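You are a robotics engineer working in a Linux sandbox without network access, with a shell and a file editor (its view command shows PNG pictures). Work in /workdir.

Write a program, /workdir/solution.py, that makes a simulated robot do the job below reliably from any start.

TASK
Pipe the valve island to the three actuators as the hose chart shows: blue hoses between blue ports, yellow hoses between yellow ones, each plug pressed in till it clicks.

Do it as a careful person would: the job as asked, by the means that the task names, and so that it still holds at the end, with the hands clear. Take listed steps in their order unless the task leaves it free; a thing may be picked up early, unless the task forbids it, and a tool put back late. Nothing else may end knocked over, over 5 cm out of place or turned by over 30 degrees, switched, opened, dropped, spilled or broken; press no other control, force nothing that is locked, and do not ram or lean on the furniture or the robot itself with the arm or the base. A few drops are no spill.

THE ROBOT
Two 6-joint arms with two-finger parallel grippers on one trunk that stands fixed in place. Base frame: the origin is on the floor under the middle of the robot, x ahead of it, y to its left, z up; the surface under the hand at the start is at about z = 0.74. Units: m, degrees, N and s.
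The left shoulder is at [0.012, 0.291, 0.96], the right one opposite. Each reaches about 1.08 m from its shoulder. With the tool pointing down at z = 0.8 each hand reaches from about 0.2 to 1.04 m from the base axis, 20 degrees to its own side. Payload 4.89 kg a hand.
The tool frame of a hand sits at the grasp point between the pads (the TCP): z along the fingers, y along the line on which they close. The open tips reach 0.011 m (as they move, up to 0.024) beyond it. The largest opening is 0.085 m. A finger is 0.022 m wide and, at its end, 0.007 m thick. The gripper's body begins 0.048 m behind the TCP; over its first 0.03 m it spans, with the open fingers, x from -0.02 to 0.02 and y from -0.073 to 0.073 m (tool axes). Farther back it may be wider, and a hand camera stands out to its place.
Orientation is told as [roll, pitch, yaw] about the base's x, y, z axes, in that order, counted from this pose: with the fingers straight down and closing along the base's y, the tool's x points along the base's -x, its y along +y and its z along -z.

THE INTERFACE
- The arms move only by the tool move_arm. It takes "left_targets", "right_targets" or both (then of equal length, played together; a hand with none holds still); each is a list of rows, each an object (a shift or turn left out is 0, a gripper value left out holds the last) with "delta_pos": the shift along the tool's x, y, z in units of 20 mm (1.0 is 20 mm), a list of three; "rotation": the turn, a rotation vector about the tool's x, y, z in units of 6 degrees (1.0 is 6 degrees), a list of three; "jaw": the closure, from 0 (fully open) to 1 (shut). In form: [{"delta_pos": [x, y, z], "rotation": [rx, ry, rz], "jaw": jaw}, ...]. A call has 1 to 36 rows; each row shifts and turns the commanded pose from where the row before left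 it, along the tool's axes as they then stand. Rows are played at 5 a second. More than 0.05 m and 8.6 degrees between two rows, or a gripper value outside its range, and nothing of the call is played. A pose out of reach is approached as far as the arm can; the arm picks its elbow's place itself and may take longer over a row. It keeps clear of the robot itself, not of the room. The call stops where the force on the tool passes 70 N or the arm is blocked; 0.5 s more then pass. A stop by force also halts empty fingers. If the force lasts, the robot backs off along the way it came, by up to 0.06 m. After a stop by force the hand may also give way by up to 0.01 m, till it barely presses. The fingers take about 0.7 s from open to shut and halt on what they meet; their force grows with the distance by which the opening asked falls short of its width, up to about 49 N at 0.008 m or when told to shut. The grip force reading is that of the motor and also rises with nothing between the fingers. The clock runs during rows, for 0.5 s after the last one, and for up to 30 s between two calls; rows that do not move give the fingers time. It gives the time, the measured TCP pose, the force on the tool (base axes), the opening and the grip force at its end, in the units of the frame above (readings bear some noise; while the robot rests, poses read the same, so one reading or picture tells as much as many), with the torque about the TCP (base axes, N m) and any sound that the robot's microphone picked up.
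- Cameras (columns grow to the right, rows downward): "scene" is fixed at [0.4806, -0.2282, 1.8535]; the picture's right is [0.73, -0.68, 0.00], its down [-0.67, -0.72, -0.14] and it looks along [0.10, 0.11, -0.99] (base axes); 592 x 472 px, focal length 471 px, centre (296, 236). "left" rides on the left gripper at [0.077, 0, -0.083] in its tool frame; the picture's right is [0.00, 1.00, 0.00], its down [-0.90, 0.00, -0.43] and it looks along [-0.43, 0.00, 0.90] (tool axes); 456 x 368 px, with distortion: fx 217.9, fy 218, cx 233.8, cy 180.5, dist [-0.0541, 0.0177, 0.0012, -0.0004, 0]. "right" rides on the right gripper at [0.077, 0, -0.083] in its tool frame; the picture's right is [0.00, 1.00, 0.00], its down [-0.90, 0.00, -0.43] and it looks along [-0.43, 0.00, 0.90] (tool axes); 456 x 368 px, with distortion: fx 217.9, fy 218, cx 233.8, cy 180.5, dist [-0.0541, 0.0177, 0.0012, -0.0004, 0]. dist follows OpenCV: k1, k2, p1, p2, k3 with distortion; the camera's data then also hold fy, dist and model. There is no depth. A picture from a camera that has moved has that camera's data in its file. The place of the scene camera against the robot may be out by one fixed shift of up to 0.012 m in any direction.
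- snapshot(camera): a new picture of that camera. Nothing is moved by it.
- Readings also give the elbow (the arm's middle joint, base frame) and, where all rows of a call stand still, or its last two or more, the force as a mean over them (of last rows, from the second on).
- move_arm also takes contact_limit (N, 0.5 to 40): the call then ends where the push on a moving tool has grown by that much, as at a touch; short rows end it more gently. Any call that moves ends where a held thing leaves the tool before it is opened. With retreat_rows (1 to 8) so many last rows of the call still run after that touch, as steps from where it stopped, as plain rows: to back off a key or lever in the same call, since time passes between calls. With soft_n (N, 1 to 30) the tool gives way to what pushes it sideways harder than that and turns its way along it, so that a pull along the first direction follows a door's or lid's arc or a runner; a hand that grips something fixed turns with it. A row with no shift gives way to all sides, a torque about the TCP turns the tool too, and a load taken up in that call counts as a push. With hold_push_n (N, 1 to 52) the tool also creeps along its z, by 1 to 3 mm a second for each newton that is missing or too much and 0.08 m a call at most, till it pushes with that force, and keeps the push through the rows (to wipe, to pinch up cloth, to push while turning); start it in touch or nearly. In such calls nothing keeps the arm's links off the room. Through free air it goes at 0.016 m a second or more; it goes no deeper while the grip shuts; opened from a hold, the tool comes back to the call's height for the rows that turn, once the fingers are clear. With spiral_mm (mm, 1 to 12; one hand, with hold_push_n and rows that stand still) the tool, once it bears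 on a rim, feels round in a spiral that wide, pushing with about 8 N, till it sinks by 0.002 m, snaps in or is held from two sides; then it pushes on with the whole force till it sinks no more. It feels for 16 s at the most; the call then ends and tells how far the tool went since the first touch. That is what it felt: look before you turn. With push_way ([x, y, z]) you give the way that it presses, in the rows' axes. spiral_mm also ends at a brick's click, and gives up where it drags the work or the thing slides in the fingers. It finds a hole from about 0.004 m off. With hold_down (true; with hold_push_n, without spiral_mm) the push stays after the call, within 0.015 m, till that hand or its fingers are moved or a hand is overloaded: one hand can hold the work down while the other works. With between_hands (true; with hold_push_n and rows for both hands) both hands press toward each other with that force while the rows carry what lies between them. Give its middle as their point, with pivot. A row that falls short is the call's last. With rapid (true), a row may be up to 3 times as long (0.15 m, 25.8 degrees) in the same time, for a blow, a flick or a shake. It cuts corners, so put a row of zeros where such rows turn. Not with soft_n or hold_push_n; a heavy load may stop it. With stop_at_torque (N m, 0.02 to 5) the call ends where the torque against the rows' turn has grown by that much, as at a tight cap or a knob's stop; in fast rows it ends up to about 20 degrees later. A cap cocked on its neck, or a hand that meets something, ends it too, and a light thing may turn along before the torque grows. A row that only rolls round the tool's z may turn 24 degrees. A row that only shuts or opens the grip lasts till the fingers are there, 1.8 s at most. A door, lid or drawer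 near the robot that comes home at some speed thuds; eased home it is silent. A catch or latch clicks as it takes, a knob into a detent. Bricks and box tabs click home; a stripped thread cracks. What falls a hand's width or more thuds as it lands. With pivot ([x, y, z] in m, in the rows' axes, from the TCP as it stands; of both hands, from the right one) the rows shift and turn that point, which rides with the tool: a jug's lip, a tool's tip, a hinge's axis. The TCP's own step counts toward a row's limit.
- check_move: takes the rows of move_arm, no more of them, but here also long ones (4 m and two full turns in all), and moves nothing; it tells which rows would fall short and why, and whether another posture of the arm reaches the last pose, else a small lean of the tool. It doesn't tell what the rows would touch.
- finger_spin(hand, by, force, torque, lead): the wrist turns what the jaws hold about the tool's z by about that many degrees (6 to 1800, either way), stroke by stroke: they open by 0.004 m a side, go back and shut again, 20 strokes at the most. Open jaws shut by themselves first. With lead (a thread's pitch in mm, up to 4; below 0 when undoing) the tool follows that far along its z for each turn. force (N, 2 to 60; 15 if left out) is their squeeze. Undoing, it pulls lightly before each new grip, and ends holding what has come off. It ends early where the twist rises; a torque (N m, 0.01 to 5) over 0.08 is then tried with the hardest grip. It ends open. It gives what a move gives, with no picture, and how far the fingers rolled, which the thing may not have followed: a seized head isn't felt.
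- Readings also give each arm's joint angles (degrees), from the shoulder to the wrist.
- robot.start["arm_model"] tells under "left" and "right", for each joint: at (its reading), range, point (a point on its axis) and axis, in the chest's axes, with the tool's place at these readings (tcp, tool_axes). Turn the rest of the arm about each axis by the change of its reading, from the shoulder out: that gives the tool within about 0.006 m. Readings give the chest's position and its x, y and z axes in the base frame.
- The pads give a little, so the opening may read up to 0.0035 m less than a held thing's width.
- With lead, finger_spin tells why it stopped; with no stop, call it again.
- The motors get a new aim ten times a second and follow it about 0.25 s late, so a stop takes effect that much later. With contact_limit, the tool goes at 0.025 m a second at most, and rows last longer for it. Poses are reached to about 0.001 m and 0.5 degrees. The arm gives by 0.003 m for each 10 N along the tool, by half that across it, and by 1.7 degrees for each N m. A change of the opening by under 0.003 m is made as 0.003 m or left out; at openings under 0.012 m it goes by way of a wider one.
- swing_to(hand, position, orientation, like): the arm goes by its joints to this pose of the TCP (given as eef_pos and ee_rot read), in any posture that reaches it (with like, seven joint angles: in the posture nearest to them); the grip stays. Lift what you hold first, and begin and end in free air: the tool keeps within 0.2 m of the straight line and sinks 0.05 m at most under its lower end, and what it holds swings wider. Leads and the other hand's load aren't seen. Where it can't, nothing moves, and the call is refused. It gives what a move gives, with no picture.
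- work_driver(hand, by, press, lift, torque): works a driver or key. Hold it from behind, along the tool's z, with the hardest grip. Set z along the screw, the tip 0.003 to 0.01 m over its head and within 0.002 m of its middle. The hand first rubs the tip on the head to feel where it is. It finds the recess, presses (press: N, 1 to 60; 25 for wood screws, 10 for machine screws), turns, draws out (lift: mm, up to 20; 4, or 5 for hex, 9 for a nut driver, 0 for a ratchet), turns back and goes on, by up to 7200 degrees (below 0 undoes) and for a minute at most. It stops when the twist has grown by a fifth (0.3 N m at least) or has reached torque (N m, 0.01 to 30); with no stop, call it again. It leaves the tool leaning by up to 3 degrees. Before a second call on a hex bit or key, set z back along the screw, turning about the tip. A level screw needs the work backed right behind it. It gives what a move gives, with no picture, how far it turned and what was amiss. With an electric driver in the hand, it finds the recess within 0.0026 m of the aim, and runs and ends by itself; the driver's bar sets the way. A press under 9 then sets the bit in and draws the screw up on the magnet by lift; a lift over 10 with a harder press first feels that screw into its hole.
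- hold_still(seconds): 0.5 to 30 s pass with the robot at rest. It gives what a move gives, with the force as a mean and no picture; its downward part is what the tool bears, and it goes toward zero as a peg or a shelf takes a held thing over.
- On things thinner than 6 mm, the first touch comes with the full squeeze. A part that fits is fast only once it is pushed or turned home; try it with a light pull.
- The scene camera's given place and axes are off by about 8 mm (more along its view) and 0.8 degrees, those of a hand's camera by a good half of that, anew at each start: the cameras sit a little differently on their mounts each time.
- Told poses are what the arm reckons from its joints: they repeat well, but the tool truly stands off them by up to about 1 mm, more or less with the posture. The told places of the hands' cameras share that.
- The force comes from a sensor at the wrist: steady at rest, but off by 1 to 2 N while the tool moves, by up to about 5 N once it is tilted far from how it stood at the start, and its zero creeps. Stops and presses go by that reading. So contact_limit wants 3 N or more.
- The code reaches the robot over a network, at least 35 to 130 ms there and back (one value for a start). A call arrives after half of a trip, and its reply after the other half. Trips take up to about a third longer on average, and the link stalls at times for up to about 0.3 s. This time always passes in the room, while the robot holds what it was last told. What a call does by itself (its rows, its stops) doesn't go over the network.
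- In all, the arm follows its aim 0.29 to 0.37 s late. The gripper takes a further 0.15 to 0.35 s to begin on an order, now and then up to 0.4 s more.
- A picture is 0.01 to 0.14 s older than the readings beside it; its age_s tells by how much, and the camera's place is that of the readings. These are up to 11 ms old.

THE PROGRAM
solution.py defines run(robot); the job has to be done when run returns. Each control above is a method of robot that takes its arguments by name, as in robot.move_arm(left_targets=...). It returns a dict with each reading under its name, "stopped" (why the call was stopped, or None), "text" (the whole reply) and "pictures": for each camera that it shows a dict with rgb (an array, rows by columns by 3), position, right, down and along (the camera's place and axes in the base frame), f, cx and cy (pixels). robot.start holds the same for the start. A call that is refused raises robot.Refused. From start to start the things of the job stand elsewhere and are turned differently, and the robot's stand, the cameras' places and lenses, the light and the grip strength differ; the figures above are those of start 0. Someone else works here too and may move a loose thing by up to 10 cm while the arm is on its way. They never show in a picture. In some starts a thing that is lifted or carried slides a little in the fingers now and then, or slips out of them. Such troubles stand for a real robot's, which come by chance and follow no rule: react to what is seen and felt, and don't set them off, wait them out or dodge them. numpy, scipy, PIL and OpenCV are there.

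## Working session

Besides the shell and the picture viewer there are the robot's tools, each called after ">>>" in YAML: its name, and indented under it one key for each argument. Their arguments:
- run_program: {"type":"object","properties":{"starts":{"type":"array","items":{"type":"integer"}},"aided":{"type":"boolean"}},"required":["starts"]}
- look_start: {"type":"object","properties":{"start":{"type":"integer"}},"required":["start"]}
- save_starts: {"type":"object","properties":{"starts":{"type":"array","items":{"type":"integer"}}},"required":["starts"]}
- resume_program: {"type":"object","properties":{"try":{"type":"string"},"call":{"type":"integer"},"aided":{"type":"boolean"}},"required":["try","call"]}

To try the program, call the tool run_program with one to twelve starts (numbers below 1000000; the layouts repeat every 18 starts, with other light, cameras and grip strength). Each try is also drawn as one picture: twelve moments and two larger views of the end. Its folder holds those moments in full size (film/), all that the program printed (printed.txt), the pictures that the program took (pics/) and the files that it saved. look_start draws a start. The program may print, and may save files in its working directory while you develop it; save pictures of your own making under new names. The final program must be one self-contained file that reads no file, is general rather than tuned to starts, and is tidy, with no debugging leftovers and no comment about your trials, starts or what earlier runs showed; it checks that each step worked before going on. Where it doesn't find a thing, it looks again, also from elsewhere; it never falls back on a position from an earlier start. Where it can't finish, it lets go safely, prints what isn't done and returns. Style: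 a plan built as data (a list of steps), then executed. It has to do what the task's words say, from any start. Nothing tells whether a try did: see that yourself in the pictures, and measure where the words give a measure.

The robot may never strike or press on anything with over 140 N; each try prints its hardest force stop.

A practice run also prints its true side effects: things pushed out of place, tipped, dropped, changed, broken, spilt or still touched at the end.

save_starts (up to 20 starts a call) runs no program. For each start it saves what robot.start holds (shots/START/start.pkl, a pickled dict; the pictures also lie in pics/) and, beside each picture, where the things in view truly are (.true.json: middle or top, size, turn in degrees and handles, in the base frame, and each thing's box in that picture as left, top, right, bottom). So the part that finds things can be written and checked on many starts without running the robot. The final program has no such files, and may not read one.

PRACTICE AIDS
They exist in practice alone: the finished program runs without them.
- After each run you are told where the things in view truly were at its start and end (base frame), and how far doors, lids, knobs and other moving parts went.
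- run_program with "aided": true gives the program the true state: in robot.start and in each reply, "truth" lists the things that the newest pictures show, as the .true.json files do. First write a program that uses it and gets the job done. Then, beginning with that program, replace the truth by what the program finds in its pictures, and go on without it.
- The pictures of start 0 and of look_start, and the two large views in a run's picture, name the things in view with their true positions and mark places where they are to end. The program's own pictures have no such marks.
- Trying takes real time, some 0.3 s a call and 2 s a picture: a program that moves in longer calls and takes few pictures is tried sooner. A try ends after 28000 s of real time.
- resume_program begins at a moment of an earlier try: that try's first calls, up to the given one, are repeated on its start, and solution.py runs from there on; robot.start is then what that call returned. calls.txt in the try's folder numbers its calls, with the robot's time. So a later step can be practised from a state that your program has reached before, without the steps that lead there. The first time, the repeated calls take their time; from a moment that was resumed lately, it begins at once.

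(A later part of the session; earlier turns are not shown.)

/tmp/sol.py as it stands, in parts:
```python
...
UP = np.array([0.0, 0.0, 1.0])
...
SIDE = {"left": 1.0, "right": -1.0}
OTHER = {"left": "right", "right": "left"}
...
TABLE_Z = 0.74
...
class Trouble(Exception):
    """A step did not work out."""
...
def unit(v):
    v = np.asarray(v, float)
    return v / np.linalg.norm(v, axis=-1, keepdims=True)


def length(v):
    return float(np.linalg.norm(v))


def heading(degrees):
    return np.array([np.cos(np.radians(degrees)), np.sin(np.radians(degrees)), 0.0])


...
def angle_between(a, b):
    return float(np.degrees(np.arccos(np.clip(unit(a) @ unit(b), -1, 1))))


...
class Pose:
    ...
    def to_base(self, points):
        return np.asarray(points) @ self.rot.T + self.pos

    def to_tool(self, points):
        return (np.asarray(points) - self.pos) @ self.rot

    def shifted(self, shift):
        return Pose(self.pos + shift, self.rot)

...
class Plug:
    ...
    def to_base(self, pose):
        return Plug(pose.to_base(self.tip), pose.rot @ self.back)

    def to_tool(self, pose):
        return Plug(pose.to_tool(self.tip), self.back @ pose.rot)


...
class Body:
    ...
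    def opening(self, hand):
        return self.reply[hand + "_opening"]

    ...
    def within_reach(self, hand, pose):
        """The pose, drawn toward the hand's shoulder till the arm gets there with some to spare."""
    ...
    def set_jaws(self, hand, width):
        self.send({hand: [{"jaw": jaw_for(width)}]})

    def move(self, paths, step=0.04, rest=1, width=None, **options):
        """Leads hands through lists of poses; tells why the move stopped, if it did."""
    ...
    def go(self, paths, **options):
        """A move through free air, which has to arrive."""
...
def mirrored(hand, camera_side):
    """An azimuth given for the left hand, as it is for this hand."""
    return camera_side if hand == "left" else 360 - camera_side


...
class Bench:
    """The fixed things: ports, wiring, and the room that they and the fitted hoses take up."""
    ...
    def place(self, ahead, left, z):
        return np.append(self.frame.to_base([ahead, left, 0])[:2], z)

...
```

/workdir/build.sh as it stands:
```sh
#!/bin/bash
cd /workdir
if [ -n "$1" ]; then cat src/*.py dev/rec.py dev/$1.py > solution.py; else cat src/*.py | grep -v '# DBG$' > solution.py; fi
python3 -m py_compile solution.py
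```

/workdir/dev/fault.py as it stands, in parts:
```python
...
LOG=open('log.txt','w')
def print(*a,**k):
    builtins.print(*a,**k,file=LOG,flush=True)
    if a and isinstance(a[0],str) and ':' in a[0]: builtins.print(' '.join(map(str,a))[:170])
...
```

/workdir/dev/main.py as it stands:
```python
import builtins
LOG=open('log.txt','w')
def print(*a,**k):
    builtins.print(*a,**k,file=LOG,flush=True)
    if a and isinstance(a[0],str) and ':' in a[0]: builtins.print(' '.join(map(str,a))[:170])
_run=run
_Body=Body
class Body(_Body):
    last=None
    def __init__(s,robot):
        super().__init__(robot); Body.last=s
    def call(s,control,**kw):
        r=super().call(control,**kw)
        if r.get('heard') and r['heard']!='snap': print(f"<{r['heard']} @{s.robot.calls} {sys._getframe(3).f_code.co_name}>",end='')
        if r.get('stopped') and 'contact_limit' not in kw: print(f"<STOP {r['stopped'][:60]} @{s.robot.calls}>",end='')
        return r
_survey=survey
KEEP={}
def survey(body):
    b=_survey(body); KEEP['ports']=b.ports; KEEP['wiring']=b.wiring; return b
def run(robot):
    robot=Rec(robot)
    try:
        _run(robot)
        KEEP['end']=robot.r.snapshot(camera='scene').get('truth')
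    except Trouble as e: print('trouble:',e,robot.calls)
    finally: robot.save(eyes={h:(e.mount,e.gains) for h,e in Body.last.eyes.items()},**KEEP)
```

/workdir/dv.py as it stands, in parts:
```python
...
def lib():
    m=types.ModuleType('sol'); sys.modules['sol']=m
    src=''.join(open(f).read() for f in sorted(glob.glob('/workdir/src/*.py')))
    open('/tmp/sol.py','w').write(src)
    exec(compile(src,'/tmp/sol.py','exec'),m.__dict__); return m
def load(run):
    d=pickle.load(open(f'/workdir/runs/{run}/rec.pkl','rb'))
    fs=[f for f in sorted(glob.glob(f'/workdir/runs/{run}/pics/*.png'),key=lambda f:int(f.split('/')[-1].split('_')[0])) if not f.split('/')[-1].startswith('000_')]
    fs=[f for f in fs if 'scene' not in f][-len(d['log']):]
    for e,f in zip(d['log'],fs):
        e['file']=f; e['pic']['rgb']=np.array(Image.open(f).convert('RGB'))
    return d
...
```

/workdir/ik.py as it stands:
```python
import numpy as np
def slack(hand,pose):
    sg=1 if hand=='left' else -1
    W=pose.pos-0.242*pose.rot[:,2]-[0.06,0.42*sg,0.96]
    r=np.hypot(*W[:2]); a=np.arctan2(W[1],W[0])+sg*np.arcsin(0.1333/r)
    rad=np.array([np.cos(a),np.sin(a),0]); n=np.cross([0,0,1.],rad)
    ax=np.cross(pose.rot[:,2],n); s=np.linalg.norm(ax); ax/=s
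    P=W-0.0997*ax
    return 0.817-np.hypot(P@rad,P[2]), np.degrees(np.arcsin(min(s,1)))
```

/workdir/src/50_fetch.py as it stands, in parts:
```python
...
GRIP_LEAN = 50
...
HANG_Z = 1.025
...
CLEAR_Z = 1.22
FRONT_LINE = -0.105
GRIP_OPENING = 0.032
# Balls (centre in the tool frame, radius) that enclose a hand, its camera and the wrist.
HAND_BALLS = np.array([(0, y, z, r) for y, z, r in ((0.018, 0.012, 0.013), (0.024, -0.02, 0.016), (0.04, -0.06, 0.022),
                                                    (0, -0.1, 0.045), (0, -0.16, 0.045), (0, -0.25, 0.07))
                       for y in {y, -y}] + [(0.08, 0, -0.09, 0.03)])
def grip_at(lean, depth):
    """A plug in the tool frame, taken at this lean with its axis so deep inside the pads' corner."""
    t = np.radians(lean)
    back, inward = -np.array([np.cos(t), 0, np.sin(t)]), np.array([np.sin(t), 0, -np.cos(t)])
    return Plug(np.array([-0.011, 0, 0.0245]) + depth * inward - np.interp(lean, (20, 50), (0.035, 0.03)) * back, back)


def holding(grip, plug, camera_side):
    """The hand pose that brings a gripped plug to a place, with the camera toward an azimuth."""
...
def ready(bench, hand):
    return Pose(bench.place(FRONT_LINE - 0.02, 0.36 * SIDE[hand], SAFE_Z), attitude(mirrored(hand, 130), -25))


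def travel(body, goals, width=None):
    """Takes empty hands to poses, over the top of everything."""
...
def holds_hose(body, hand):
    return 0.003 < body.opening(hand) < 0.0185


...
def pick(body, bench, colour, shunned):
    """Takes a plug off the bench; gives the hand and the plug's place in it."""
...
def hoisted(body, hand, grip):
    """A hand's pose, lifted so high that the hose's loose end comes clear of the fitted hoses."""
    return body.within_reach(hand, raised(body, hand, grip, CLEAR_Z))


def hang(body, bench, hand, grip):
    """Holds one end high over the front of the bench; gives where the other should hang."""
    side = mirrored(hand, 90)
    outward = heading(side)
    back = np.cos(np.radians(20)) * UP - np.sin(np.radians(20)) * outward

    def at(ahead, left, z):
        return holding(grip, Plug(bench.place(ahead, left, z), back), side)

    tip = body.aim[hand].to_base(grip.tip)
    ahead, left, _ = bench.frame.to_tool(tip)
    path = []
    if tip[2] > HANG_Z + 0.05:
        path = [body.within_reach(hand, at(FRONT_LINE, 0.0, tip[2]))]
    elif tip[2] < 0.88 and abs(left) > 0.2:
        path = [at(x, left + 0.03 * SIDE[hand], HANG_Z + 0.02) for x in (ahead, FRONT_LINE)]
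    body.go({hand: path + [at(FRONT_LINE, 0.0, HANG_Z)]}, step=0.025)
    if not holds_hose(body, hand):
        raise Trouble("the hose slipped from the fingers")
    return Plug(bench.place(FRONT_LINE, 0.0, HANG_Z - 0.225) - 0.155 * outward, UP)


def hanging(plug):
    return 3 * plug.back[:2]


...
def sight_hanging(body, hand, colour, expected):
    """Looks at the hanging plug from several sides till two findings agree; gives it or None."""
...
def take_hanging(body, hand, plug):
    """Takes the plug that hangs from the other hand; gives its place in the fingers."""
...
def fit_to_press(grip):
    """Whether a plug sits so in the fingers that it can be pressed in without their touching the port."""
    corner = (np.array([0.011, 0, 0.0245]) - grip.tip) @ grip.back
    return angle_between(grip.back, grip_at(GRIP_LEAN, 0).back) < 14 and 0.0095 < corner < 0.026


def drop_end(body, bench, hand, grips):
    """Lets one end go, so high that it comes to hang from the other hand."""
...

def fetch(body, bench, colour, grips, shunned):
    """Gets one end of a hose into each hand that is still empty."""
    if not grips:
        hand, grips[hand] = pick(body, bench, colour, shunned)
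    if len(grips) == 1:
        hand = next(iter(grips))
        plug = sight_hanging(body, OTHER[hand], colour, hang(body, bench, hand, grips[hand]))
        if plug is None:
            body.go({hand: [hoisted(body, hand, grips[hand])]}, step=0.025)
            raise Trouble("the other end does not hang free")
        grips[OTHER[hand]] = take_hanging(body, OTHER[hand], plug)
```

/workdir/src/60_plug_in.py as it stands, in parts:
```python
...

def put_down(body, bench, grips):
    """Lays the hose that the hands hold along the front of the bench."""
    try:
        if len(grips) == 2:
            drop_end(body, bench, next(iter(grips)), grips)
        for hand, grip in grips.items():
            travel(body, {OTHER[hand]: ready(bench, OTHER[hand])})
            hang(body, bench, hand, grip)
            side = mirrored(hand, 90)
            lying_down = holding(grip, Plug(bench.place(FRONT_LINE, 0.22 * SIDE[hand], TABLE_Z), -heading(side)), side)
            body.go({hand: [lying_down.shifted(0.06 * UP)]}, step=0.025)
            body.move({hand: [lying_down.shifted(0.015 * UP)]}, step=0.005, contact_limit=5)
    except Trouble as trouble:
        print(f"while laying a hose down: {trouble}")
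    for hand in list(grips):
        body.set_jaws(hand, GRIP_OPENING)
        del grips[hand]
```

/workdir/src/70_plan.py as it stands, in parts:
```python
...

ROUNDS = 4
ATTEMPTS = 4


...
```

View /workdir/v/b.png

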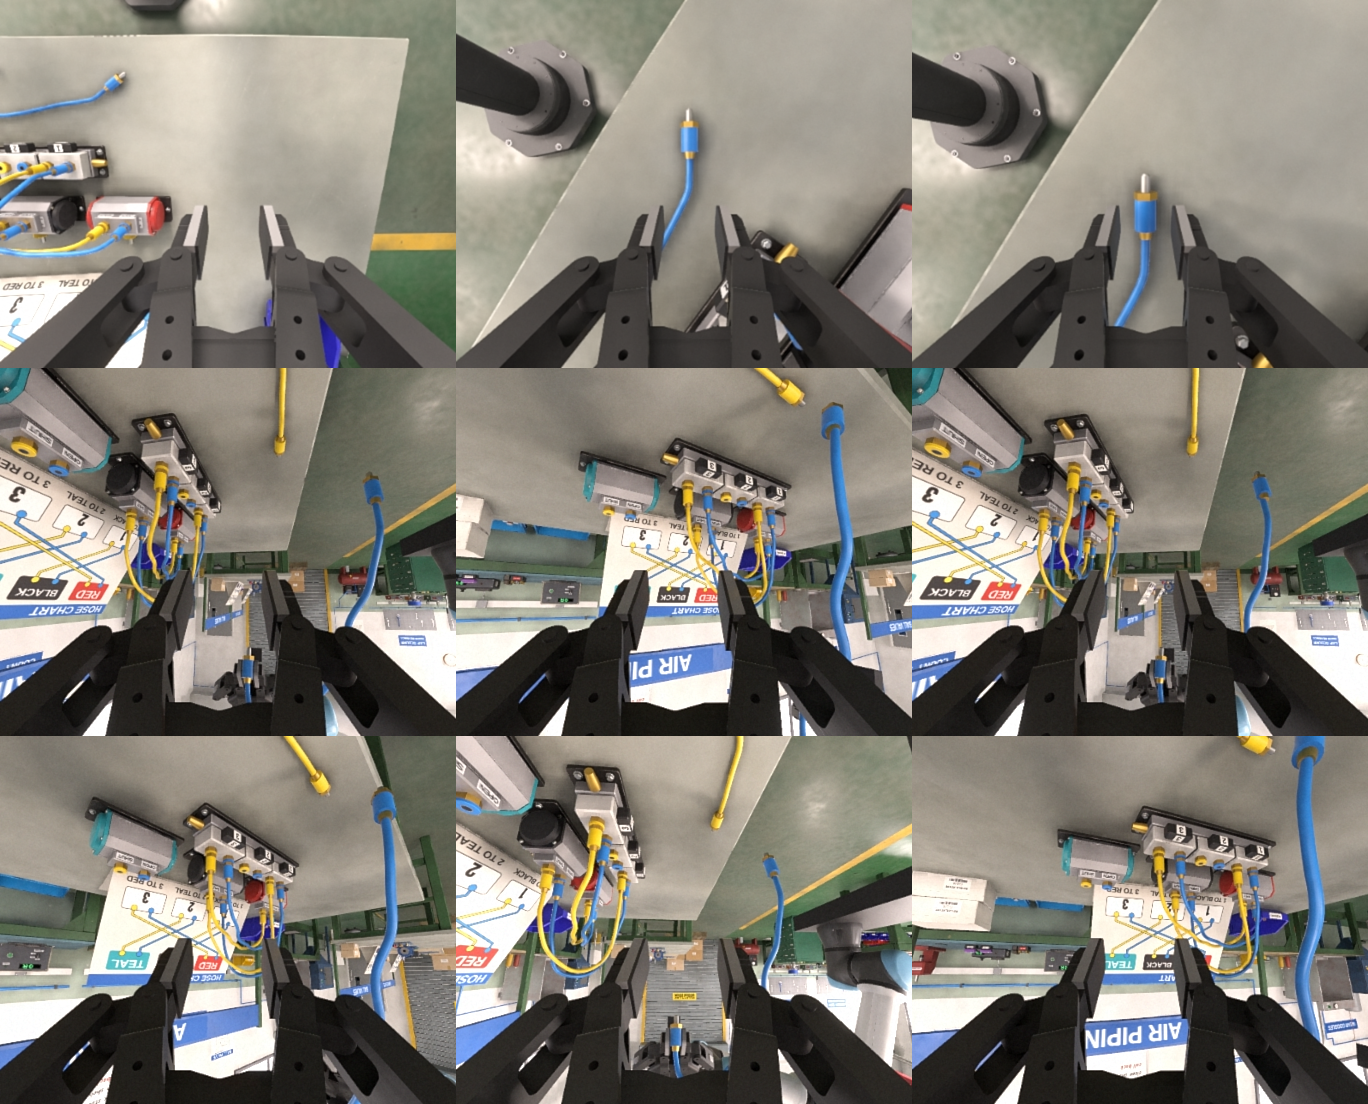

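```bash
cd /workdir && python3 - <<'E'
def sub(f,a,b):
    s=open(f).read(); assert s.count(a)==1,(f,a); open(f,'w').write(s.replace(a,b))
def between(f,a,b,new):
    s=open(f).read(); i=s.index(a); j=s.index(b,i) if b else len(s); open(f,'w').write(s[:i]+new+s[j:])
f='src/50_fetch.py'
between(f,'def hang(body','def hanging(plug)','''def dangling(bench, hand, grip, place, manner=MANNERS[0]):
    """The pose that holds a plug at a place on the bench so that its hose arches over toward the other hand."""
    side, slant = mirrored(hand, manner[0]), np.tan(np.radians(manner[1]))
    back = unit(UP - np.tan(np.radians(20)) * heading(side) + slant * bench.frame.rot[:, 0])
    return holding(grip, Plug(bench.place(*place), back), side)


def hang(body, bench, hand, grip, manner):
    """Holds one end high over the front of the bench; gives where the other should hang."""
    tip = body.aim[hand].to_base(grip.tip)
    ahead, left, _ = bench.frame.to_tool(tip)
    path = []
    if tip[2] > HANG_Z + 0.05:
        path = [body.within_reach(hand, dangling(bench, hand, grip, (FRONT_LINE, 0.0, tip[2]), manner))]
    elif tip[2] < 0.88 and abs(left) > 0.2:
        path = [dangling(bench, hand, grip, (x, left + 0.03 * SIDE[hand], HANG_Z + 0.02)) for x in (ahead, FRONT_LINE)]
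    body.go({hand: path + [dangling(bench, hand, grip, (FRONT_LINE, 0.0, HANG_Z), manner)]}, step=0.025)
    if not holds_hose(body, hand):
        raise Trouble("the hose slipped from the fingers")
    return Plug(bench.place(FRONT_LINE, -0.155 * SIDE[hand], HANG_Z - 0.225), UP)


''')
between(f,'def fetch(',None,'''def fetch(body, bench, colour, grips, shunned):
    """Gets one end of a hose into each hand that is still empty."""
    if not grips:
        hand, grips[hand] = pick(body, bench, colour, shunned)
    if len(grips) == 2:
        return
    (hand, grip), = grips.items()
    for manner in MANNERS:
        plug = sight_hanging(body, OTHER[hand], colour, hang(body, bench, hand, grip, manner))
        print(" hang", hand, manner, plug and (1000 * (bench.frame.to_tool(plug.tip))).round(), plug and plug.back.round(2), body.robot.calls)  # DBG
        if plug:
            grips[OTHER[hand]] = take_hanging(body, OTHER[hand], plug)
            return
        body.go({hand: [hoisted(body, hand, grip)]}, step=0.025)
    raise Trouble("the other end does not hang free")
''')
sub(f,'''GRIP_OPENING = 0.032
''','''GRIP_OPENING = 0.032
# Ways to hold a hose up (camera side, slant toward the island): for a straight one, and for one bent to either side.
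MANNERS = ((90, 0), (140, 0), (90, -30))
''')
f='src/60_plug_in.py'
between(f,'def put_down',None,'''def put_down(body, bench, grips):
    """Lays the hose that the hands hold on the bench, beside the island."""
    try:
        if len(grips) == 2:
            drop_end(body, bench, next(iter(grips)), grips)
        for hand, grip in grips.items():
            travel(body, {OTHER[hand]: ready(bench, OTHER[hand])})
            side = mirrored(hand, 90)
            flat = holding(grip, Plug(bench.place(-0.06, 0.4 * SIDE[hand], TABLE_Z), -heading(side)), side)
            high = body.within_reach(hand, dangling(bench, hand, grip, (-0.06, 0.3 * SIDE[hand], CLEAR_Z)))
            body.go({hand: [hoisted(body, hand, grip), high, flat.shifted(0.06 * UP)]}, step=0.025)
            body.move({hand: [flat.shifted(0.015 * UP)]}, step=0.005, contact_limit=5)
    except Trouble as trouble:
        print(f"while laying a hose down: {trouble}")
    for hand in list(grips):
        body.set_jaws(hand, GRIP_OPENING)
        del grips[hand]
''')
f='src/70_plan.py'
sub(f,'ROUNDS = 4\nATTEMPTS = 4\n','ROUNDS = 2\nATTEMPTS = 8\n')
E
python3 - <<'E'
from dv import *
from ik import slack
S=lib()
for run in ['023_start17','022_start15','023_start12','023_start9','022_start5']:
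    d=load(run); b=S.Bench(d['ports'],d['wiring']); g=S.grip_at(50,.007)
    print(run,b.frame.pos,[[round(1000*slack(h,S.dangling(b,h,gg,(S.FRONT_LINE,0,S.HANG_Z),m))[0]) for m in S.MANNERS] for h in S.HANDS for gg in (g,S.grip_at(20,.007))],
      [round(1000*slack(h,S.holding(g,S.Plug(b.place(-.06,.4*S.SIDE[h],.8),-S.heading(S.mirrored(h,90))),S.mirrored(h,90)))[0]) for h in S.HANDS])
E
grep -h -A8 "INJECT drop" runs/024_start{99,105,102}/log.txt | cut -c1-220 | head -60
```

```text
023_start17 [ 0.789  -0.0997  0.7964] [[91, 125, 187], [178, 247, 227], [171, 222, 282], [233, 350, 295]] [168, 245]
022_start15 [ 0.839  -0.0496  0.7971] [[76, 116, 177], [154, 238, 207], [114, 163, 223], [181, 286, 240]] [147, 182]
023_start12 [ 0.6869 -0.1992  0.7965] [[105, 126, 187], [206, 245, 246], [276, 333, 392], [321, 471, 386]] [192, 362]
023_start9 [ 0.7872 -0.0001  0.7969] [[138, 180, 242], [216, 306, 271], [138, 180, 242], [216, 306, 271]] [215, 215]
022_start5 [ 0.6872 -0.2     0.7966] [[104, 126, 187], [206, 244, 246], [276, 333, 391], [320, 471, 385]] [191, 363]
 grip l 14.0 fwd -2.0 up 0.8 1deg m0.98 grip r 16.0 fwd -0.6 up 0.6 0deg m0.98yellow hose of valve 1: INJECT drop left opening 0.0
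 at call 325
 grip l 15.7 fwd -3.3 up 2.6 2deg m0.98 grip r 16.0 fwd -0.5 up 0.6 0deg m0.98 hover l -0.0 0.03 hover r 1.1 -0.06 [3.9 4.2] in l [-0.3  0.2] 
 [4.2 4.4] in r [0.4 0.1] 
 25N/2.9 28N/3.9 l
 depth 7.9 18N/4.4 26N/6.3 r
 depth 8.3 neck 0.0092 31N/0.4 34N/0.9 37N/5.0 snap 30N/5.1 l
 neck 0.0081 28N/1.8 30N/5.8 snap 30N/5.8 r
blue hose of valve 2 583.2 381
--
 grip l 14.0 fwd -0.9 up 1.2 0deg m0.98 grip r 16.0 fwd -0.8 up 0.5 0deg m0.98 hover l 0.9 0.04 hover r -0.2 0.06yellow hose of valve 2: INJECT drop right opening 0.0
 at call 761
 grip l 14.0 fwd -0.1 up 0.5 0deg m0.98 grip r 15.1 fwd -2.0 up 0.6 3deg m0.99 hover l 0.5 0.04 hover r 0.1 0.07 [0.9 0.9] [0.8 0.8] [0.8 0.7] [1.0 1.0] [0.8 0.8] [1.0 1.0] [1.1 1.1] [4.3 4.5] in l [-0.1  0.3] 
 [7.1 7.2] in r [-0.8 -0.3] 
 21N/3.4 28N/4.6 l
 depth 8.8 18N/5.0 27N/6.7 snap 31N/6.7 r
 depth 13.4 neck 0.0087 30N/0.2 30N/4.2 snap 28N/4.3 l
not done: blue hose of valve 2
--
 grip l 14.4 fwd 13.4 up -9.1 8deg m0.98 grip r 16.0 fwd 0.6 up 1.6 1deg m0.94yellow hose of valve 1: INJECT drop left opening 0.0
 at call 373
 grip l 15.6 fwd -1.8 up 1.0 2deg m0.98 grip r 16.0 fwd 1.3 up 0.6 3deg m0.99 hover l 0.5 0.03 hover r 0.8 -0.09 [4.5 4.9] in l [0.5 0.4] 
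 [1.7 1.7] [6.2 7.0] in r [1.2 0.3] 
 22N/3.6 28N/4.7 l
 depth 9.2 21N/2.4 22N/6.9 snap 28N/7.7 r
 depth 14.1 neck 0.0087 31N/0.2 29N/4.2 snap 28N/4.9 l
blue hose of valve 2 647.9 424
 pick left 20 [0.695 0.113] 127
--
 grip l 14.1 fwd -2.6 up 1.0 8deg m0.98 grip r 16.0 fwd -0.4 up 1.1 0deg m0.98 hover l 0.5 0.04 hover r 0.6 0.11yellow hose of valve 2: INJECT drop right opening 0.0
 at call 853
 grip l 14.1 fwd -2.7 up 0.2 8deg m0.98 grip r 15.6 fwd -0.6 up 0.3 1deg m0.99 hover l 0.7 0.08 hover r 0.8 0.12 [6.4 6.6] in l [0.3 0.8] 
 [5.0 5.4] in r [ 0.7 -0.1] 
 21N/1.9 27N/3.4 l
 depth 9.6 18N/6.0 20N/11.0 snap 29N/11.1 r
 depth 13.4 neck 0.0084 28N/0.2 28N/4.7 snap 30N/4.8 l
not done: blue hose of valve 2
--
 grip l 14.0 fwd -2.1 up 1.1 0deg m0.98 grip r 16.0 fwd -1.6 up 0.1 0deg m0.98yellow hose of valve 1: INJECT drop left opening 0.0
 at call 303
 grip l 15.5 fwd -1.2 up 2.8 1deg m0.98 grip r 16.0 fwd -0.8 up 0.4 1deg m0.98 hover l 1.4 0.11 hover r 0.2 -0.07 [2.2 2.2] [5.1 5.5] in l [ 1.9 -0.2] 
 [4.4 5.6] in r [ 0.5 -0.4] 
 21N/2.7 27N/4.8 l
 depth 10.0 25N/4.0 30N/4.5 r
 depth 9.7 neck 0.0084 32N/0.3 32N/1.9 40N/4.7 snap 31N/4.8 l
 neck 0.0076 36N/2.5 30N/4.5 snap 29N/4.6 r
blue hose of valve 2 537.2 360
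--
 grip l 15.5 fwd -2.2 up 0.9 1deg m0.98 grip r 14.0 fwd -0.5 up -0.6 0deg m0.98 hover l 0.8 0.07 hover r 0.7 0.08yellow hose of valve 2: INJECT drop right opening 0.0
 at call 713
 grip l 15.5 fwd -0.8 up -0.1 0deg m0.99 grip r 15.5 fwd -0.3 up 0.1 1deg m0.98 hover l 0.4 0.07 hover r 0.2 0.04 [4.1 4.7] in l [0.  0.3] 
 [7.3 7.7] in r [-2.2 -0.1] 
 22N/2.8 27N/4.5 l
 depth 8.8 27N/6.0 26N/7.8 snap 31N/7.8 r
 depth 14.9 neck 0.0084 31N/0.2 33N/1.1 44N/1.3 44N/1.4 52N/1.5 45N/6.8 snap 32N/6.8 l
not done: blue hose of valve 2
```

```bash
cd /workdir && grep -B3 "fwd 13.4" runs/024_start105/log.txt | cut -c1-200; python3 - <<'E'
def sub(f,a,b):
    s=open(f).read(); assert s.count(a)==1,(f,a); open(f,'w').write(s.replace(a,b))
sub('src/50_fetch.py','''    corner = (np.array([0.011, 0, 0.0245]) - grip.tip) @ grip.back
    return angle_between(grip.back, grip_at(GRIP_LEAN, 0).back) < 14 and 0.0095 < corner < 0.026''',
'''    corner = (np.array([0.011, 0, 0.0245]) - grip.tip) @ grip.back
    usual = grip_at(GRIP_LEAN, 0.009)
    astray = length(np.cross(grip.sleeve - usual.sleeve, usual.back))
    return angle_between(grip.back, usual.back) < 14 and 0.0095 < corner < 0.026 and astray < 0.009''')
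E
cat dev/main.py > dev/fault.py; cat >> dev/fault.py <<'E'
DONE=set()
_take=take_hanging
_fit_hose=fit_hose
CUR={}
def fit_hose(body,bench,step):
    CUR['n']=CUR.get('n',-1)+1; CUR['bench']=bench
    return _fit_hose(body,bench,step)
def take_hanging(body,hand,plug):
    n=CUR['n']; seed=int(abs(CUR['bench'].ports[0,0,0,1])*1e6)
    if n in DONE or n not in (seed%2,4,5): return _take(body,hand,plug)
    DONE.add(n)
    h=OTHER[hand]
    body.set_jaws(h,.04); body.move({h:[body.aim[h]]},rest=4); body.set_jaws(h,0)
    raise Trouble(f'INJECT full drop {h} opening {body.opening(h)}')
_carry=carry
def carry(body,bench,colour,ends,grips,sights):
    n=CUR['n']; seed=int(abs(CUR['bench'].ports[0,0,0,1])*1e6)
    if n in DONE or n!=1-seed%2: return _carry(body,bench,colour,ends,grips,sights)
    DONE.add(n)
    put_down(body,bench,grips); raise Trouble('INJECT put down')
E
cat >> dev/fault.py <<'E'
SEEN={}
_print=print
def print(*a,**k):
    if a and isinstance(a[0],str) and ':' in a[0]:
        SEEN[a[0]]=SEEN.get(a[0],0)+1
        if SEEN[a[0]]>2: return builtins.print(*a,**k,file=LOG,flush=True)
    _print(*a,**k)
E
./build.sh fault
```

```text
 neck 0.008 31N/0.3 29N/4.7 snap 30N/4.8 r
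yellow hose of valve 1 511.9 343
 pick right 50 [ 0.679 -0.5  ] 272
 grip l 14.4 fwd 13.4 up -9.1 8deg m0.98 grip r 16.0 fwd 0.6 up 1.6 1deg m0.94yellow hose of valve 1: INJECT drop left opening 0.0
```

>>> run_program:
  starts: [125,123,120,117,115,110]
  aided: true

```text
start 125: the program ran to its end; ended at 1411 s after 1041 calls; force stops 1, the hardest at 159 N; side effects: none; picture: runs/025_start125/film.png
truly, at the start (base frame, m): blue air hose middle [0.62, 0.102, 0.744]; blue hose plug middle [0.62, -0.086, 0.747], turned -179.0 degrees; blue hose plug middle [0.611, 0.29, 0.747], turned 1.0 degrees; blue air hose middle [0.652, 0.164, 0.744]; blue hose plug middle [0.663, -0.024, 0.747], turned -175.0 degrees; blue hose plug middle [0.632, 0.351, 0.747], turned 5.0 degrees; blue air hose middle [0.727, 0.182, 0.744]; blue hose plug middle [0.723, -0.006, 0.747], turned -180.0 degrees; blue hose plug middle [0.722, 0.37, 0.747], turned 0.0 degrees; yellow air hose middle [0.627, -0.368, 0.744]; yellow hose plug middle [0.608, -0.181, 0.747], turned 4.0 degrees; yellow hose plug middle [0.637, -0.556, 0.747], turned -176.0 degrees; yellow air hose middle [0.7, -0.254, 0.744]; yellow hose plug middle [0.728, -0.068, 0.747], turned -10.0 degrees; yellow hose plug middle [0.663, -0.438, 0.747], turned 170.0 degrees; yellow air hose middle [0.776, -0.318, 0.745]
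truly, at the end (base frame, m): blue air hose middle [0.843, -0.031, 0.915]; blue hose plug middle [0.88, -0.082, 0.834], turned -128.0 degrees; blue hose plug middle [0.788, -0.008, 0.806], turned 110.0 degrees; blue air hose middle [0.842, -0.039, 0.892]; blue hose plug middle [0.788, -0.156, 0.806], turned 160.0 degrees; blue hose plug middle [0.88, 0.087, 0.834], turned 40.0 degrees; blue air hose middle [0.852, -0.149, 0.903]; blue hose plug middle [0.88, -0.252, 0.834], turned 179.0 degrees; blue hose plug middle [0.788, -0.082, 0.806], turned 173.0 degrees; yellow air hose middle [0.841, -0.077, 0.892]; yellow hose plug middle [0.88, 0.051, 0.834], turned 14.0 degrees; yellow hose plug middle [0.788, -0.192, 0.806], turned 136.0 degrees; yellow air hose middle [0.848, -0.056, 0.91]; yellow hose plug middle [0.88, -0.118, 0.834], turned 169.0 degrees; yellow hose plug middle [0.788, -0.044, 0.806], turned 129.0 degrees; yellow air hose middle [0.701, -0.463, 0.748]
yellow hose of valve 3: INJECT put down
blue hose of valve 3: INJECT full drop left opening 0.0
yellow hose of valve 1: the plug was not caught
yellow hose of valve 1: the left hand did not reach its goal
yellow hose of valve 1: the left hand did not reach its goal
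yellow hose of valve 1: a plug sits badly in the fingers
<STOP stopped in row 2 (right hand): the force on the tool passed  @481>
blue hose of valve 2: the left hand did not reach its goal
blue hose of valve 2: INJECT full drop right opening 0.0
yellow hose of valve 2: the plug was not caught
yellow hose of valve 2: the plug is no longer where it lay
yellow hose of valve 2: the plug was not caught
yellow hose of valve 2: the plug is no longer where it lay
not done: yellow hose of valve 2

start 123: the program ran to its end; ended at 2343 s after 1594 calls; force stops 0; side effects: none; picture: runs/025_start123/film.png
truly, at the start (base frame, m): blue air hose middle [0.72, 0.241, 0.744]; blue hose plug middle [0.682, 0.057, 0.747], turned 168.0 degrees; blue hose plug middle [0.733, 0.427, 0.747], turned -2.0 degrees; blue air hose middle [0.732, 0.166, 0.747]; blue hose plug middle [0.718, -0.019, 0.747], turned 170.0 degrees; blue hose plug middle [0.698, 0.348, 0.747], turned 19.0 degrees; blue air hose middle [0.881, 0.237, 0.744]; blue hose plug middle [0.883, 0.049, 0.747], turned -178.0 degrees; blue hose plug middle [0.869, 0.425, 0.747], turned 2.0 degrees; yellow air hose middle [0.676, -0.316, 0.744]; yellow hose plug middle [0.664, -0.129, 0.747], turned 2.0 degrees; yellow hose plug middle [0.679, -0.505, 0.747], turned -178.0 degrees; yellow air hose middle [0.8, -0.203, 0.747]; yellow hose plug middle [0.766, -0.018, 0.747], turned -75.0 degrees; yellow hose plug middle [0.816, -0.39, 0.747], turned -174.0 degrees; yellow air hose middle [0.874, -0.299, 0.744]
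truly, at the end (base frame, m): blue air hose middle [0.892, 0.011, 0.892]; blue hose plug middle [0.838, -0.106, 0.806], turned 160.0 degrees; blue hose plug middle [0.93, 0.137, 0.834], turned 41.0 degrees; blue air hose middle [0.888, 0.012, 0.917]; blue hose plug middle [0.93, -0.032, 0.834], turned 106.0 degrees; blue hose plug middle [0.838, 0.042, 0.806], turned -131.0 degrees; blue air hose middle [0.897, -0.09, 0.899]; blue hose plug middle [0.838, -0.032, 0.806], turned -161.0 degrees; blue hose plug middle [0.93, -0.202, 0.834], turned -145.0 degrees; yellow air hose middle [0.892, -0.015, 0.915]; yellow hose plug middle [0.838, 0.006, 0.806], turned 82.0 degrees; yellow hose plug middle [0.93, -0.068, 0.834], turned -166.0 degrees; yellow air hose middle [0.89, -0.026, 0.892]; yellow hose plug middle [0.93, 0.101, 0.834], turned 72.0 degrees; yellow hose plug middle [0.838, -0.142, 0.806], turned 79.0 degrees; yellow air hose middle [0.903, -0.139, 0.903]
yellow hose of valve 3: INJECT full drop right opening 0.0
blue hose of valve 3: INJECT put down
blue hose of valve 1: a plug sits badly in the fingers
<STOP stopped in row 10 (right hand): the held thing left the tool @397>
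yellow hose of valve 1: a move was stopped: stopped in row 10 (right hand): the held thing left the tool; the commanded pose is now the measured one
blue hose of valve 2: the right hand did not reach its goal
blue hose of valve 2: the right hand did not reach its goal
blue hose of valve 2: the other end does not hang free
blue hose of valve 2: the other end does not hang free
blue hose of valve 2: INJECT full drop right opening 0.0
yellow hose of valve 2: INJECT full drop right opening 0.0
yellow hose of valve 2: a plug sits badly in the fingers
done: all plugs were heard to snap home

start 120: the program ran to its end; ended at 1065 s after 727 calls; force stops 0; side effects: ai hose blue2 a on the floor; ai hose blue2 b on the floor; picture: runs/025_start120/film.png
truly, at the start (base frame, m): blue air hose middle [0.532, 0.081, 0.744]; blue hose plug middle [0.524, -0.107, 0.747], turned 179.0 degrees; blue hose plug middle [0.532, 0.269, 0.747], turned -1.0 degrees; blue air hose middle [0.583, 0.078, 0.744]; blue hose plug middle [0.577, -0.11, 0.747], turned 180.0 degrees; blue hose plug middle [0.578, 0.266, 0.747], turned 0.0 degrees; blue air hose middle [0.646, 0.08, 0.744]; blue hose plug middle [0.631, -0.108, 0.747], turned 177.0 degrees; blue hose plug middle [0.651, 0.268, 0.747], turned -3.0 degrees; yellow air hose middle [0.56, -0.5, 0.744]; yellow hose plug middle [0.518, -0.317, 0.747], turned 11.0 degrees; yellow hose plug middle [0.592, -0.685, 0.747], turned -169.0 degrees; yellow air hose middle [0.625, -0.365, 0.744]; yellow hose plug middle [0.597, -0.179, 0.747], turned 7.0 degrees; yellow hose plug middle [0.644, -0.552, 0.747], turned -173.0 degrees; yellow air hose middle [0.651, -0.125, 0.747]
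truly, at the end (base frame, m): blue air hose middle [0.741, -0.133, 0.916]; blue hose plug middle [0.78, -0.182, 0.834], turned -132.0 degrees; blue hose plug middle [0.688, -0.108, 0.806], turned 110.0 degrees; blue air hose middle [0.741, -0.139, 0.892]; blue hose plug middle [0.688, -0.256, 0.806], turned 160.0 degrees; blue hose plug middle [0.78, -0.012, 0.834], turned 41.0 degrees; blue air hose middle [0.269, -0.504, 0.008]; blue hose plug middle [0.446, -0.544, 0.008], turned 50.0 degrees; yellow air hose middle [0.74, -0.176, 0.892]; yellow hose plug middle [0.78, -0.048, 0.834], turned 12.0 degrees; yellow hose plug middle [0.688, -0.292, 0.806], turned 133.0 degrees; yellow air hose middle [0.743, -0.159, 0.913]; yellow hose plug middle [0.688, -0.144, 0.806], turned 81.0 degrees; yellow hose plug middle [0.78, -0.218, 0.834], turned -134.0 degrees; yellow air hose middle [0.746, -0.292, 0.907]; yellow hose plug middle [0.688, -0.218, 0.806], turned 81.0 degrees
yellow hose of valve 3: INJECT full drop right opening 0.0
blue hose of valve 3: INJECT put down
yellow hose of valve 1: a plug sits badly in the fingers
blue hose of valve 2: no blue plug lies within reach
blue hose of valve 2: no blue plug lies within reach
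yellow hose of valve 2: INJECT full drop left opening 0.0
not done: blue hose of valve 2

start 117: the program ran to its end; ended at 1187 s after 725 calls; force stops 1, the hardest at 87 N; side effects: none; picture: runs/025_start117/film.png
truly, at the start (base frame, m): blue air hose middle [0.629, 0.212, 0.744]; blue hose plug middle [0.628, 0.024, 0.747], turned -179.0 degrees; blue hose plug middle [0.621, 0.4, 0.747], turned 1.0 degrees; blue air hose middle [0.68, 0.254, 0.744]; blue hose plug middle [0.676, 0.066, 0.747], turned -180.0 degrees; blue hose plug middle [0.673, 0.442, 0.747], turned 0.0 degrees; blue air hose middle [0.748, 0.229, 0.744]; blue hose plug middle [0.728, 0.042, 0.747], turned 175.0 degrees; blue hose plug middle [0.759, 0.417, 0.747], turned -5.0 degrees; yellow air hose middle [0.63, -0.241, 0.744]; yellow hose plug middle [0.631, -0.053, 0.747], turned -2.0 degrees; yellow hose plug middle [0.62, -0.428, 0.747], turned 178.0 degrees; yellow air hose middle [0.677, -0.188, 0.744]; yellow hose plug middle [0.674, 0.0, 0.747], turned 0.0 degrees; yellow hose plug middle [0.672, -0.376, 0.747], turned 180.0 degrees; yellow air hose middle [0.754, -0.262, 0.744]
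truly, at the end (base frame, m): blue air hose middle [0.84, 0.066, 0.917]; blue hose plug middle [0.88, 0.017, 0.834], turned -132.0 degrees; blue hose plug middle [0.788, 0.092, 0.806], turned 110.0 degrees; blue air hose middle [0.84, 0.061, 0.892]; blue hose plug middle [0.788, -0.056, 0.806], turned 161.0 degrees; blue hose plug middle [0.88, 0.188, 0.834], turned 40.0 degrees; blue air hose middle [0.844, -0.06, 0.908]; blue hose plug middle [0.88, -0.152, 0.834], turned -142.0 degrees; blue hose plug middle [0.788, 0.018, 0.806], turned 79.0 degrees; yellow air hose middle [0.838, 0.037, 0.915]; yellow hose plug middle [0.788, 0.056, 0.806], turned 80.0 degrees; yellow hose plug middle [0.88, -0.018, 0.834], turned -159.0 degrees; yellow air hose middle [0.84, 0.024, 0.892]; yellow hose plug middle [0.88, 0.151, 0.834], turned 12.0 degrees; yellow hose plug middle [0.788, -0.092, 0.806], turned 133.0 degrees; yellow air hose middle [0.82, -0.105, 0.907]
yellow hose of valve 3: INJECT put down
<STOP stopped in row 9 (left hand): the force on the tool passed i @168>
yellow hose of valve 3: a move was stopped: stopped in row 9 (left hand): the force on the tool passed its limit at 87 N (the readings are from after the stop); the comma
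blue hose of valve 3: INJECT full drop left opening 0.0
blue hose of valve 2: INJECT full drop left opening 0.0
blue hose of valve 2: a plug sits badly in the fingers
yellow hose of valve 2: INJECT full drop right opening 0.0
yellow hose of valve 2: the plug is no longer where it lay
yellow hose of valve 2: a plug has slid in the fingers
yellow hose of valve 2: a plug has slid in the fingers
done: all plugs were heard to snap home

start 115: the program ran to its end; ended at 1676 s after 1127 calls; force stops 0; side effects: none; picture: runs/025_start115/film.png
truly, at the start (base frame, m): blue air hose middle [0.535, 0.112, 0.744]; blue hose plug middle [0.525, -0.076, 0.747], turned 179.0 degrees; blue hose plug middle [0.534, 0.3, 0.747], turned -1.0 degrees; blue air hose middle [0.625, 0.107, 0.744]; blue hose plug middle [0.573, -0.074, 0.747], turned 165.0 degrees; blue hose plug middle [0.668, 0.29, 0.747], turned -15.0 degrees; blue air hose middle [0.662, 0.188, 0.744]; blue hose plug middle [0.612, 0.006, 0.747], turned 165.0 degrees; blue hose plug middle [0.701, 0.372, 0.747], turned -14.0 degrees; yellow air hose middle [0.611, -0.361, 0.745]; yellow hose plug middle [0.566, -0.179, 0.747], turned -169.0 degrees; yellow hose plug middle [0.681, -0.535, 0.748], turned 22.0 degrees; yellow air hose middle [0.592, -0.325, 0.747]; yellow hose plug middle [0.579, -0.138, 0.747], turned 6.0 degrees; yellow hose plug middle [0.573, -0.511, 0.747], turned 172.0 degrees; yellow air hose middle [0.626, -0.296, 0.746]
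truly, at the end (base frame, m): blue air hose middle [0.741, -0.033, 0.916]; blue hose plug middle [0.78, -0.082, 0.834], turned -132.0 degrees; blue hose plug middle [0.688, -0.008, 0.806], turned 109.0 degrees; blue air hose middle [0.74, -0.039, 0.892]; blue hose plug middle [0.688, -0.156, 0.806], turned 161.0 degrees; blue hose plug middle [0.78, 0.088, 0.834], turned 39.0 degrees; blue air hose middle [0.737, -0.16, 0.908]; blue hose plug middle [0.78, -0.252, 0.834], turned 130.0 degrees; blue hose plug middle [0.688, -0.082, 0.806], turned -136.0 degrees; yellow air hose middle [0.612, -0.342, 0.747]; yellow hose plug middle [0.736, -0.295, 0.747], turned -134.0 degrees; yellow hose plug middle [0.626, -0.475, 0.748], turned 68.0 degrees; yellow air hose middle [0.74, -0.076, 0.892]; yellow hose plug middle [0.78, 0.051, 0.834], turned 14.0 degrees; yellow hose plug middle [0.688, -0.192, 0.806], turned 136.0 degrees; yellow air hose middle [0.74, -0.063, 0.915]
yellow hose of valve 3: INJECT put down
blue hose of valve 3: INJECT full drop left opening 0.0
blue hose of valve 2: INJECT full drop right opening 0.0
yellow hose of valve 2: the other end does not hang free
yellow hose of valve 2: INJECT full drop left opening 0.0
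yellow hose of valve 2: the other end does not hang free
yellow hose of valve 2: the hanging plug was not caught
yellow hose of valve 2: no yellow plug lies within reach
yellow hose of valve 2: no yellow plug lies within reach
not done: yellow hose of valve 2

start 110: the program ran to its end; ended at 1117 s after 759 calls; force stops 0; side effects: ai hose yellow0 a on the floor; ai hose yellow0 b on the floor; picture: runs/025_start110/film.png
truly, at the start (base frame, m): blue air hose middle [0.529, 0.181, 0.744]; blue hose plug middle [0.538, -0.007, 0.747], turned -176.0 degrees; blue hose plug middle [0.511, 0.368, 0.747], turned 4.0 degrees; blue air hose middle [0.57, 0.111, 0.744]; blue hose plug middle [0.569, -0.077, 0.747], turned -179.0 degrees; blue hose plug middle [0.561, 0.299, 0.747], turned 1.0 degrees; blue air hose middle [0.599, 0.174, 0.744]; blue hose plug middle [0.616, -0.013, 0.747], turned -173.0 degrees; blue hose plug middle [0.573, 0.36, 0.747], turned 7.0 degrees; yellow air hose middle [0.518, -0.353, 0.744]; yellow hose plug middle [0.517, -0.165, 0.747], turned -1.0 degrees; yellow hose plug middle [0.51, -0.541, 0.747], turned 179.0 degrees; yellow air hose middle [0.57, -0.334, 0.744]; yellow hose plug middle [0.556, -0.146, 0.747], turned 3.0 degrees; yellow hose plug middle [0.575, -0.522, 0.747], turned -177.0 degrees; yellow air hose middle [0.627, -0.375, 0.744]
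truly, at the end (base frame, m): blue air hose middle [0.741, -0.033, 0.917]; blue hose plug middle [0.78, -0.082, 0.834], turned -133.0 degrees; blue hose plug middle [0.688, -0.008, 0.806], turned 109.0 degrees; blue air hose middle [0.74, -0.04, 0.892]; blue hose plug middle [0.688, -0.156, 0.806], turned 160.0 degrees; blue hose plug middle [0.78, 0.087, 0.834], turned 44.0 degrees; blue air hose middle [0.751, -0.15, 0.903]; blue hose plug middle [0.78, -0.252, 0.834], turned 170.0 degrees; blue hose plug middle [0.688, -0.082, 0.806], turned -160.0 degrees; yellow air hose middle [0.35, -0.38, 0.006]; yellow hose plug middle [0.388, -0.563, 0.007], turned -177.0 degrees; yellow hose plug middle [0.277, -0.207, 0.007], turned 118.0 degrees; yellow air hose middle [0.74, -0.076, 0.892]; yellow hose plug middle [0.78, 0.051, 0.834], turned 13.0 degrees; yellow hose plug middle [0.688, -0.192, 0.806], turned 135.0 degrees; yellow air hose middle [0.741, -0.06, 0.914]
yellow hose of valve 3: INJECT full drop right opening 0.0
blue hose of valve 3: INJECT put down
blue hose of valve 2: INJECT full drop right opening 0.0
yellow hose of valve 2: no yellow plug lies within reach
yellow hose of valve 2: no yellow plug lies within reach
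not done: yellow hose of valve 2
```

```bash
cd /workdir; sed -n '/^yellow hose of valve 1 /,$p' runs/025_start125/log.txt | cut -c1-230 | head -70
```

```text
yellow hose of valve 1 474.5 323
 pick right 50 [ 0.539 -0.408] 160
yellow hose of valve 1: the plug was not caught
 at call 337
 pick left 50 [0.832 0.356] 115
yellow hose of valve 1: the left hand did not reach its goal
 at call 348
 pick left 50 [0.832 0.356] 114
yellow hose of valve 1: the left hand did not reach its goal
 at call 359
 pick left 20 [0.646 0.112] 173
 hang left (90, 0) None None 391
 hang left (140, 0) None None 409
 hang left (90, -30) [ -53. -119.   24.] [-0.1  -0.39  0.91] 421
 grip l 13.7 fwd -0.3 up 0.4 0deg m0.98 grip r 15.9 fwd 0.2 up -6.7 1deg m0.92yellow hose of valve 1: a plug sits badly in the fingers
 at call 430
 hang right (90, 0) [-130.  117.   16.] [-0.09  0.52  0.85] 441
 grip l 15.5 fwd 0.3 up 0.6 2deg m0.98 grip r 15.9 fwd -0.5 up 1.5 1deg m0.97 hover l 0.7 0.03 hover r 0.8 -0.17 [2.5 2.7] in l [-0.5 -0.3] 
 [1.6 1.5] [1.7 5.2] in r [1.7 0.5] 
 21N/4.0 26N/5.5 l
 depth 7.0 26N/1.7 21N/7.1 r
 depth 11.8 neck 0.0085 32N/0.2 35N/1.1 43N/1.2 38N/5.6 snap 30N/5.6 l
 neck 0.0078 32N/0.2<STOP stopped in row 2 (right hand): the force on the tool passed  @481> 1N/-9.0 snap 19N/-4.7 r
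blue hose of valve 2 711.7 485
 pick left 50 [ 0.671 -0.021] 90
blue hose of valve 2: the left hand did not reach its goal
 at call 491
 pick right 50 [ 0.695 -0.382] 275
 hang right (90, 0) [-92. 147.   8.] [-0.02  0.25  0.97] 519
<thud @520 take_hanging>blue hose of valve 2: INJECT full drop right opening 0.0
 at call 522
 pick left 50 [0.69 0.22] 58
 hang left (90, 0) None None 552
 hang left (140, 0) None None 571
 hang left (90, -30) [ -92. -135.    0.] [-0.24 -0.17  0.96] 581
 grip l 15.9 fwd 0.5 up 0.8 1deg m0.92 grip r 15.5 fwd -2.0 up 1.5 2deg m0.91 hover l 0.6 0.03 hover r -0.2 0.04 [4.3 5.7] in l [ 0.3 -0.3] 
 [1.6 1.6] [1.8 5.1] in r [1.2 0.1] 
 22N/2.4 27N/3.4 l
 depth 8.7 22N/4.4 22N/8.7 snap 28N/9.4 r
 depth 13.8 neck 0.0085 29N/0.2 30N/3.9 snap 30N/3.9 l
yellow hose of valve 2 910.5 617
 pick right 50 [ 0.539 -0.409] 160
yellow hose of valve 2: the plug was not caught
 at call 631
 pick right 50 [ 0.542 -0.391] 140
yellow hose of valve 2: the plug is no longer where it lay
 at call 645
 pick right 50 [ 0.54  -0.409] 160
yellow hose of valve 2: the plug was not caught
 at call 677
 pick right 50 [ 0.542 -0.391] 140
yellow hose of valve 2: the plug is no longer where it lay
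 at call 701
 pick right 50 [ 0.539 -0.409] 161
yellow hose of valve 2: the plug was not caught
 at call 733
 pick right 50 [ 0.542 -0.391] 140
yellow hose of valve 2: the plug is no longer where it lay
 at call 757
 pick right 50 [ 0.539 -0.409] 160
yellow hose of valve 2: the plug was not caught
 at call 789
 pick right 50 [ 0.542 -0.392] 140
yellow hose of valve 2: the plug is no longer where it lay
 at call 813
 pick right 50 [ 0.539 -0.409] 160
yellow hose of valve 2: the plug was not caught
 at call 845
 pick right 50 [ 0.542 -0.391] 141
yellow hose of valve 2: the plug is no longer where it lay
```

```bash
cd /workdir && head -24 runs/025_start117/log.txt | cut -c1-230; grep -h "thud" runs/025_start{120,110}/log.txt | cut -c1-200
```

```text
 support [ 9 10 13 13 12  9  4  5 11 12  5  4]
yellow hose of valve 3 55.2 70
 pick right 50 [ 0.798 -0.439] 285
 hang right (90, 0) [-94. 154.   2.] [-0.05 -0.03  1.  ] 92
 grip l 14.0 fwd -1.5 up 0.8 1deg m0.98 grip r 16.0 fwd 0.4 up -0.7 1deg m0.99yellow hose of valve 3: INJECT put down
 at call 108
 pick right 50 [ 0.671 -0.369] 270
 hang right (90, 0) None None 137
 hang right (140, 0) None None 155
 hang right (90, -30) [-126.  115.  -64.] [0.49 0.56 0.67] 167
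<STOP stopped in row 9 (left hand): the force on the tool passed i @168>yellow hose of valve 3: a move was stopped: stopped in row 9 (left hand): the force on the tool passed its limit at 87 N (the readings are from after the stop
 at call 168
 hang right (90, 0) [-94. 154.  -2.] [-0.04 -0.05  1.  ] 183
 grip l 14.0 fwd 2.2 up -0.1 2deg m0.91 grip r 16.0 fwd -0.0 up -0.4 1deg m0.99 hover r -0.5 0.04 hover l 0.1 -0.02 [6.8 6.9] in r [-0.2 -0.8] 
 [7.3 7.5] in l [-0.  -0.3] 
 20N/4.3 24N/6.9 snap 29N/7.1 r
 depth 13.3 21N/4.6 26N/6.5 snap 30N/6.6 l
 depth 13.7blue hose of valve 3 304.5 210
 pick left 50 [0.758 0.412] 86
 hang left (90, 0) [ -84. -157.    4.] [-0.04  0.03  1.  ] 229
<thud, thud @230 take_hanging>blue hose of valve 3: INJECT full drop left opening 0.0
 at call 232
 pick left 50 [0.672 0.434] 92
 hang left (90, 0) [ -88. -156.    3.] [-0.05  0.04  1.  ] 256
<thud @91 take_hanging>yellow hose of valve 3: INJECT full drop right opening 0.0
<thud, thud @179 regroup> pick left 50 [0.579 0.26 ] 90
<thud @661 take_hanging>yellow hose of valve 2: INJECT full drop left opening 0.0
<thud @85 take_hanging>yellow hose of valve 3: INJECT full drop right opening 0.0
 grip l 16.0 fwd -1.0 up 0.4 1deg m0.92 grip r 14.1 fwd -3.0 up -1.0 2deg m0.91<thud, thud @185 put_down>blue hose of valve 3: INJECT put down
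<thud @381 take_hanging>blue hose of valve 2: INJECT full drop right opening 0.0
```

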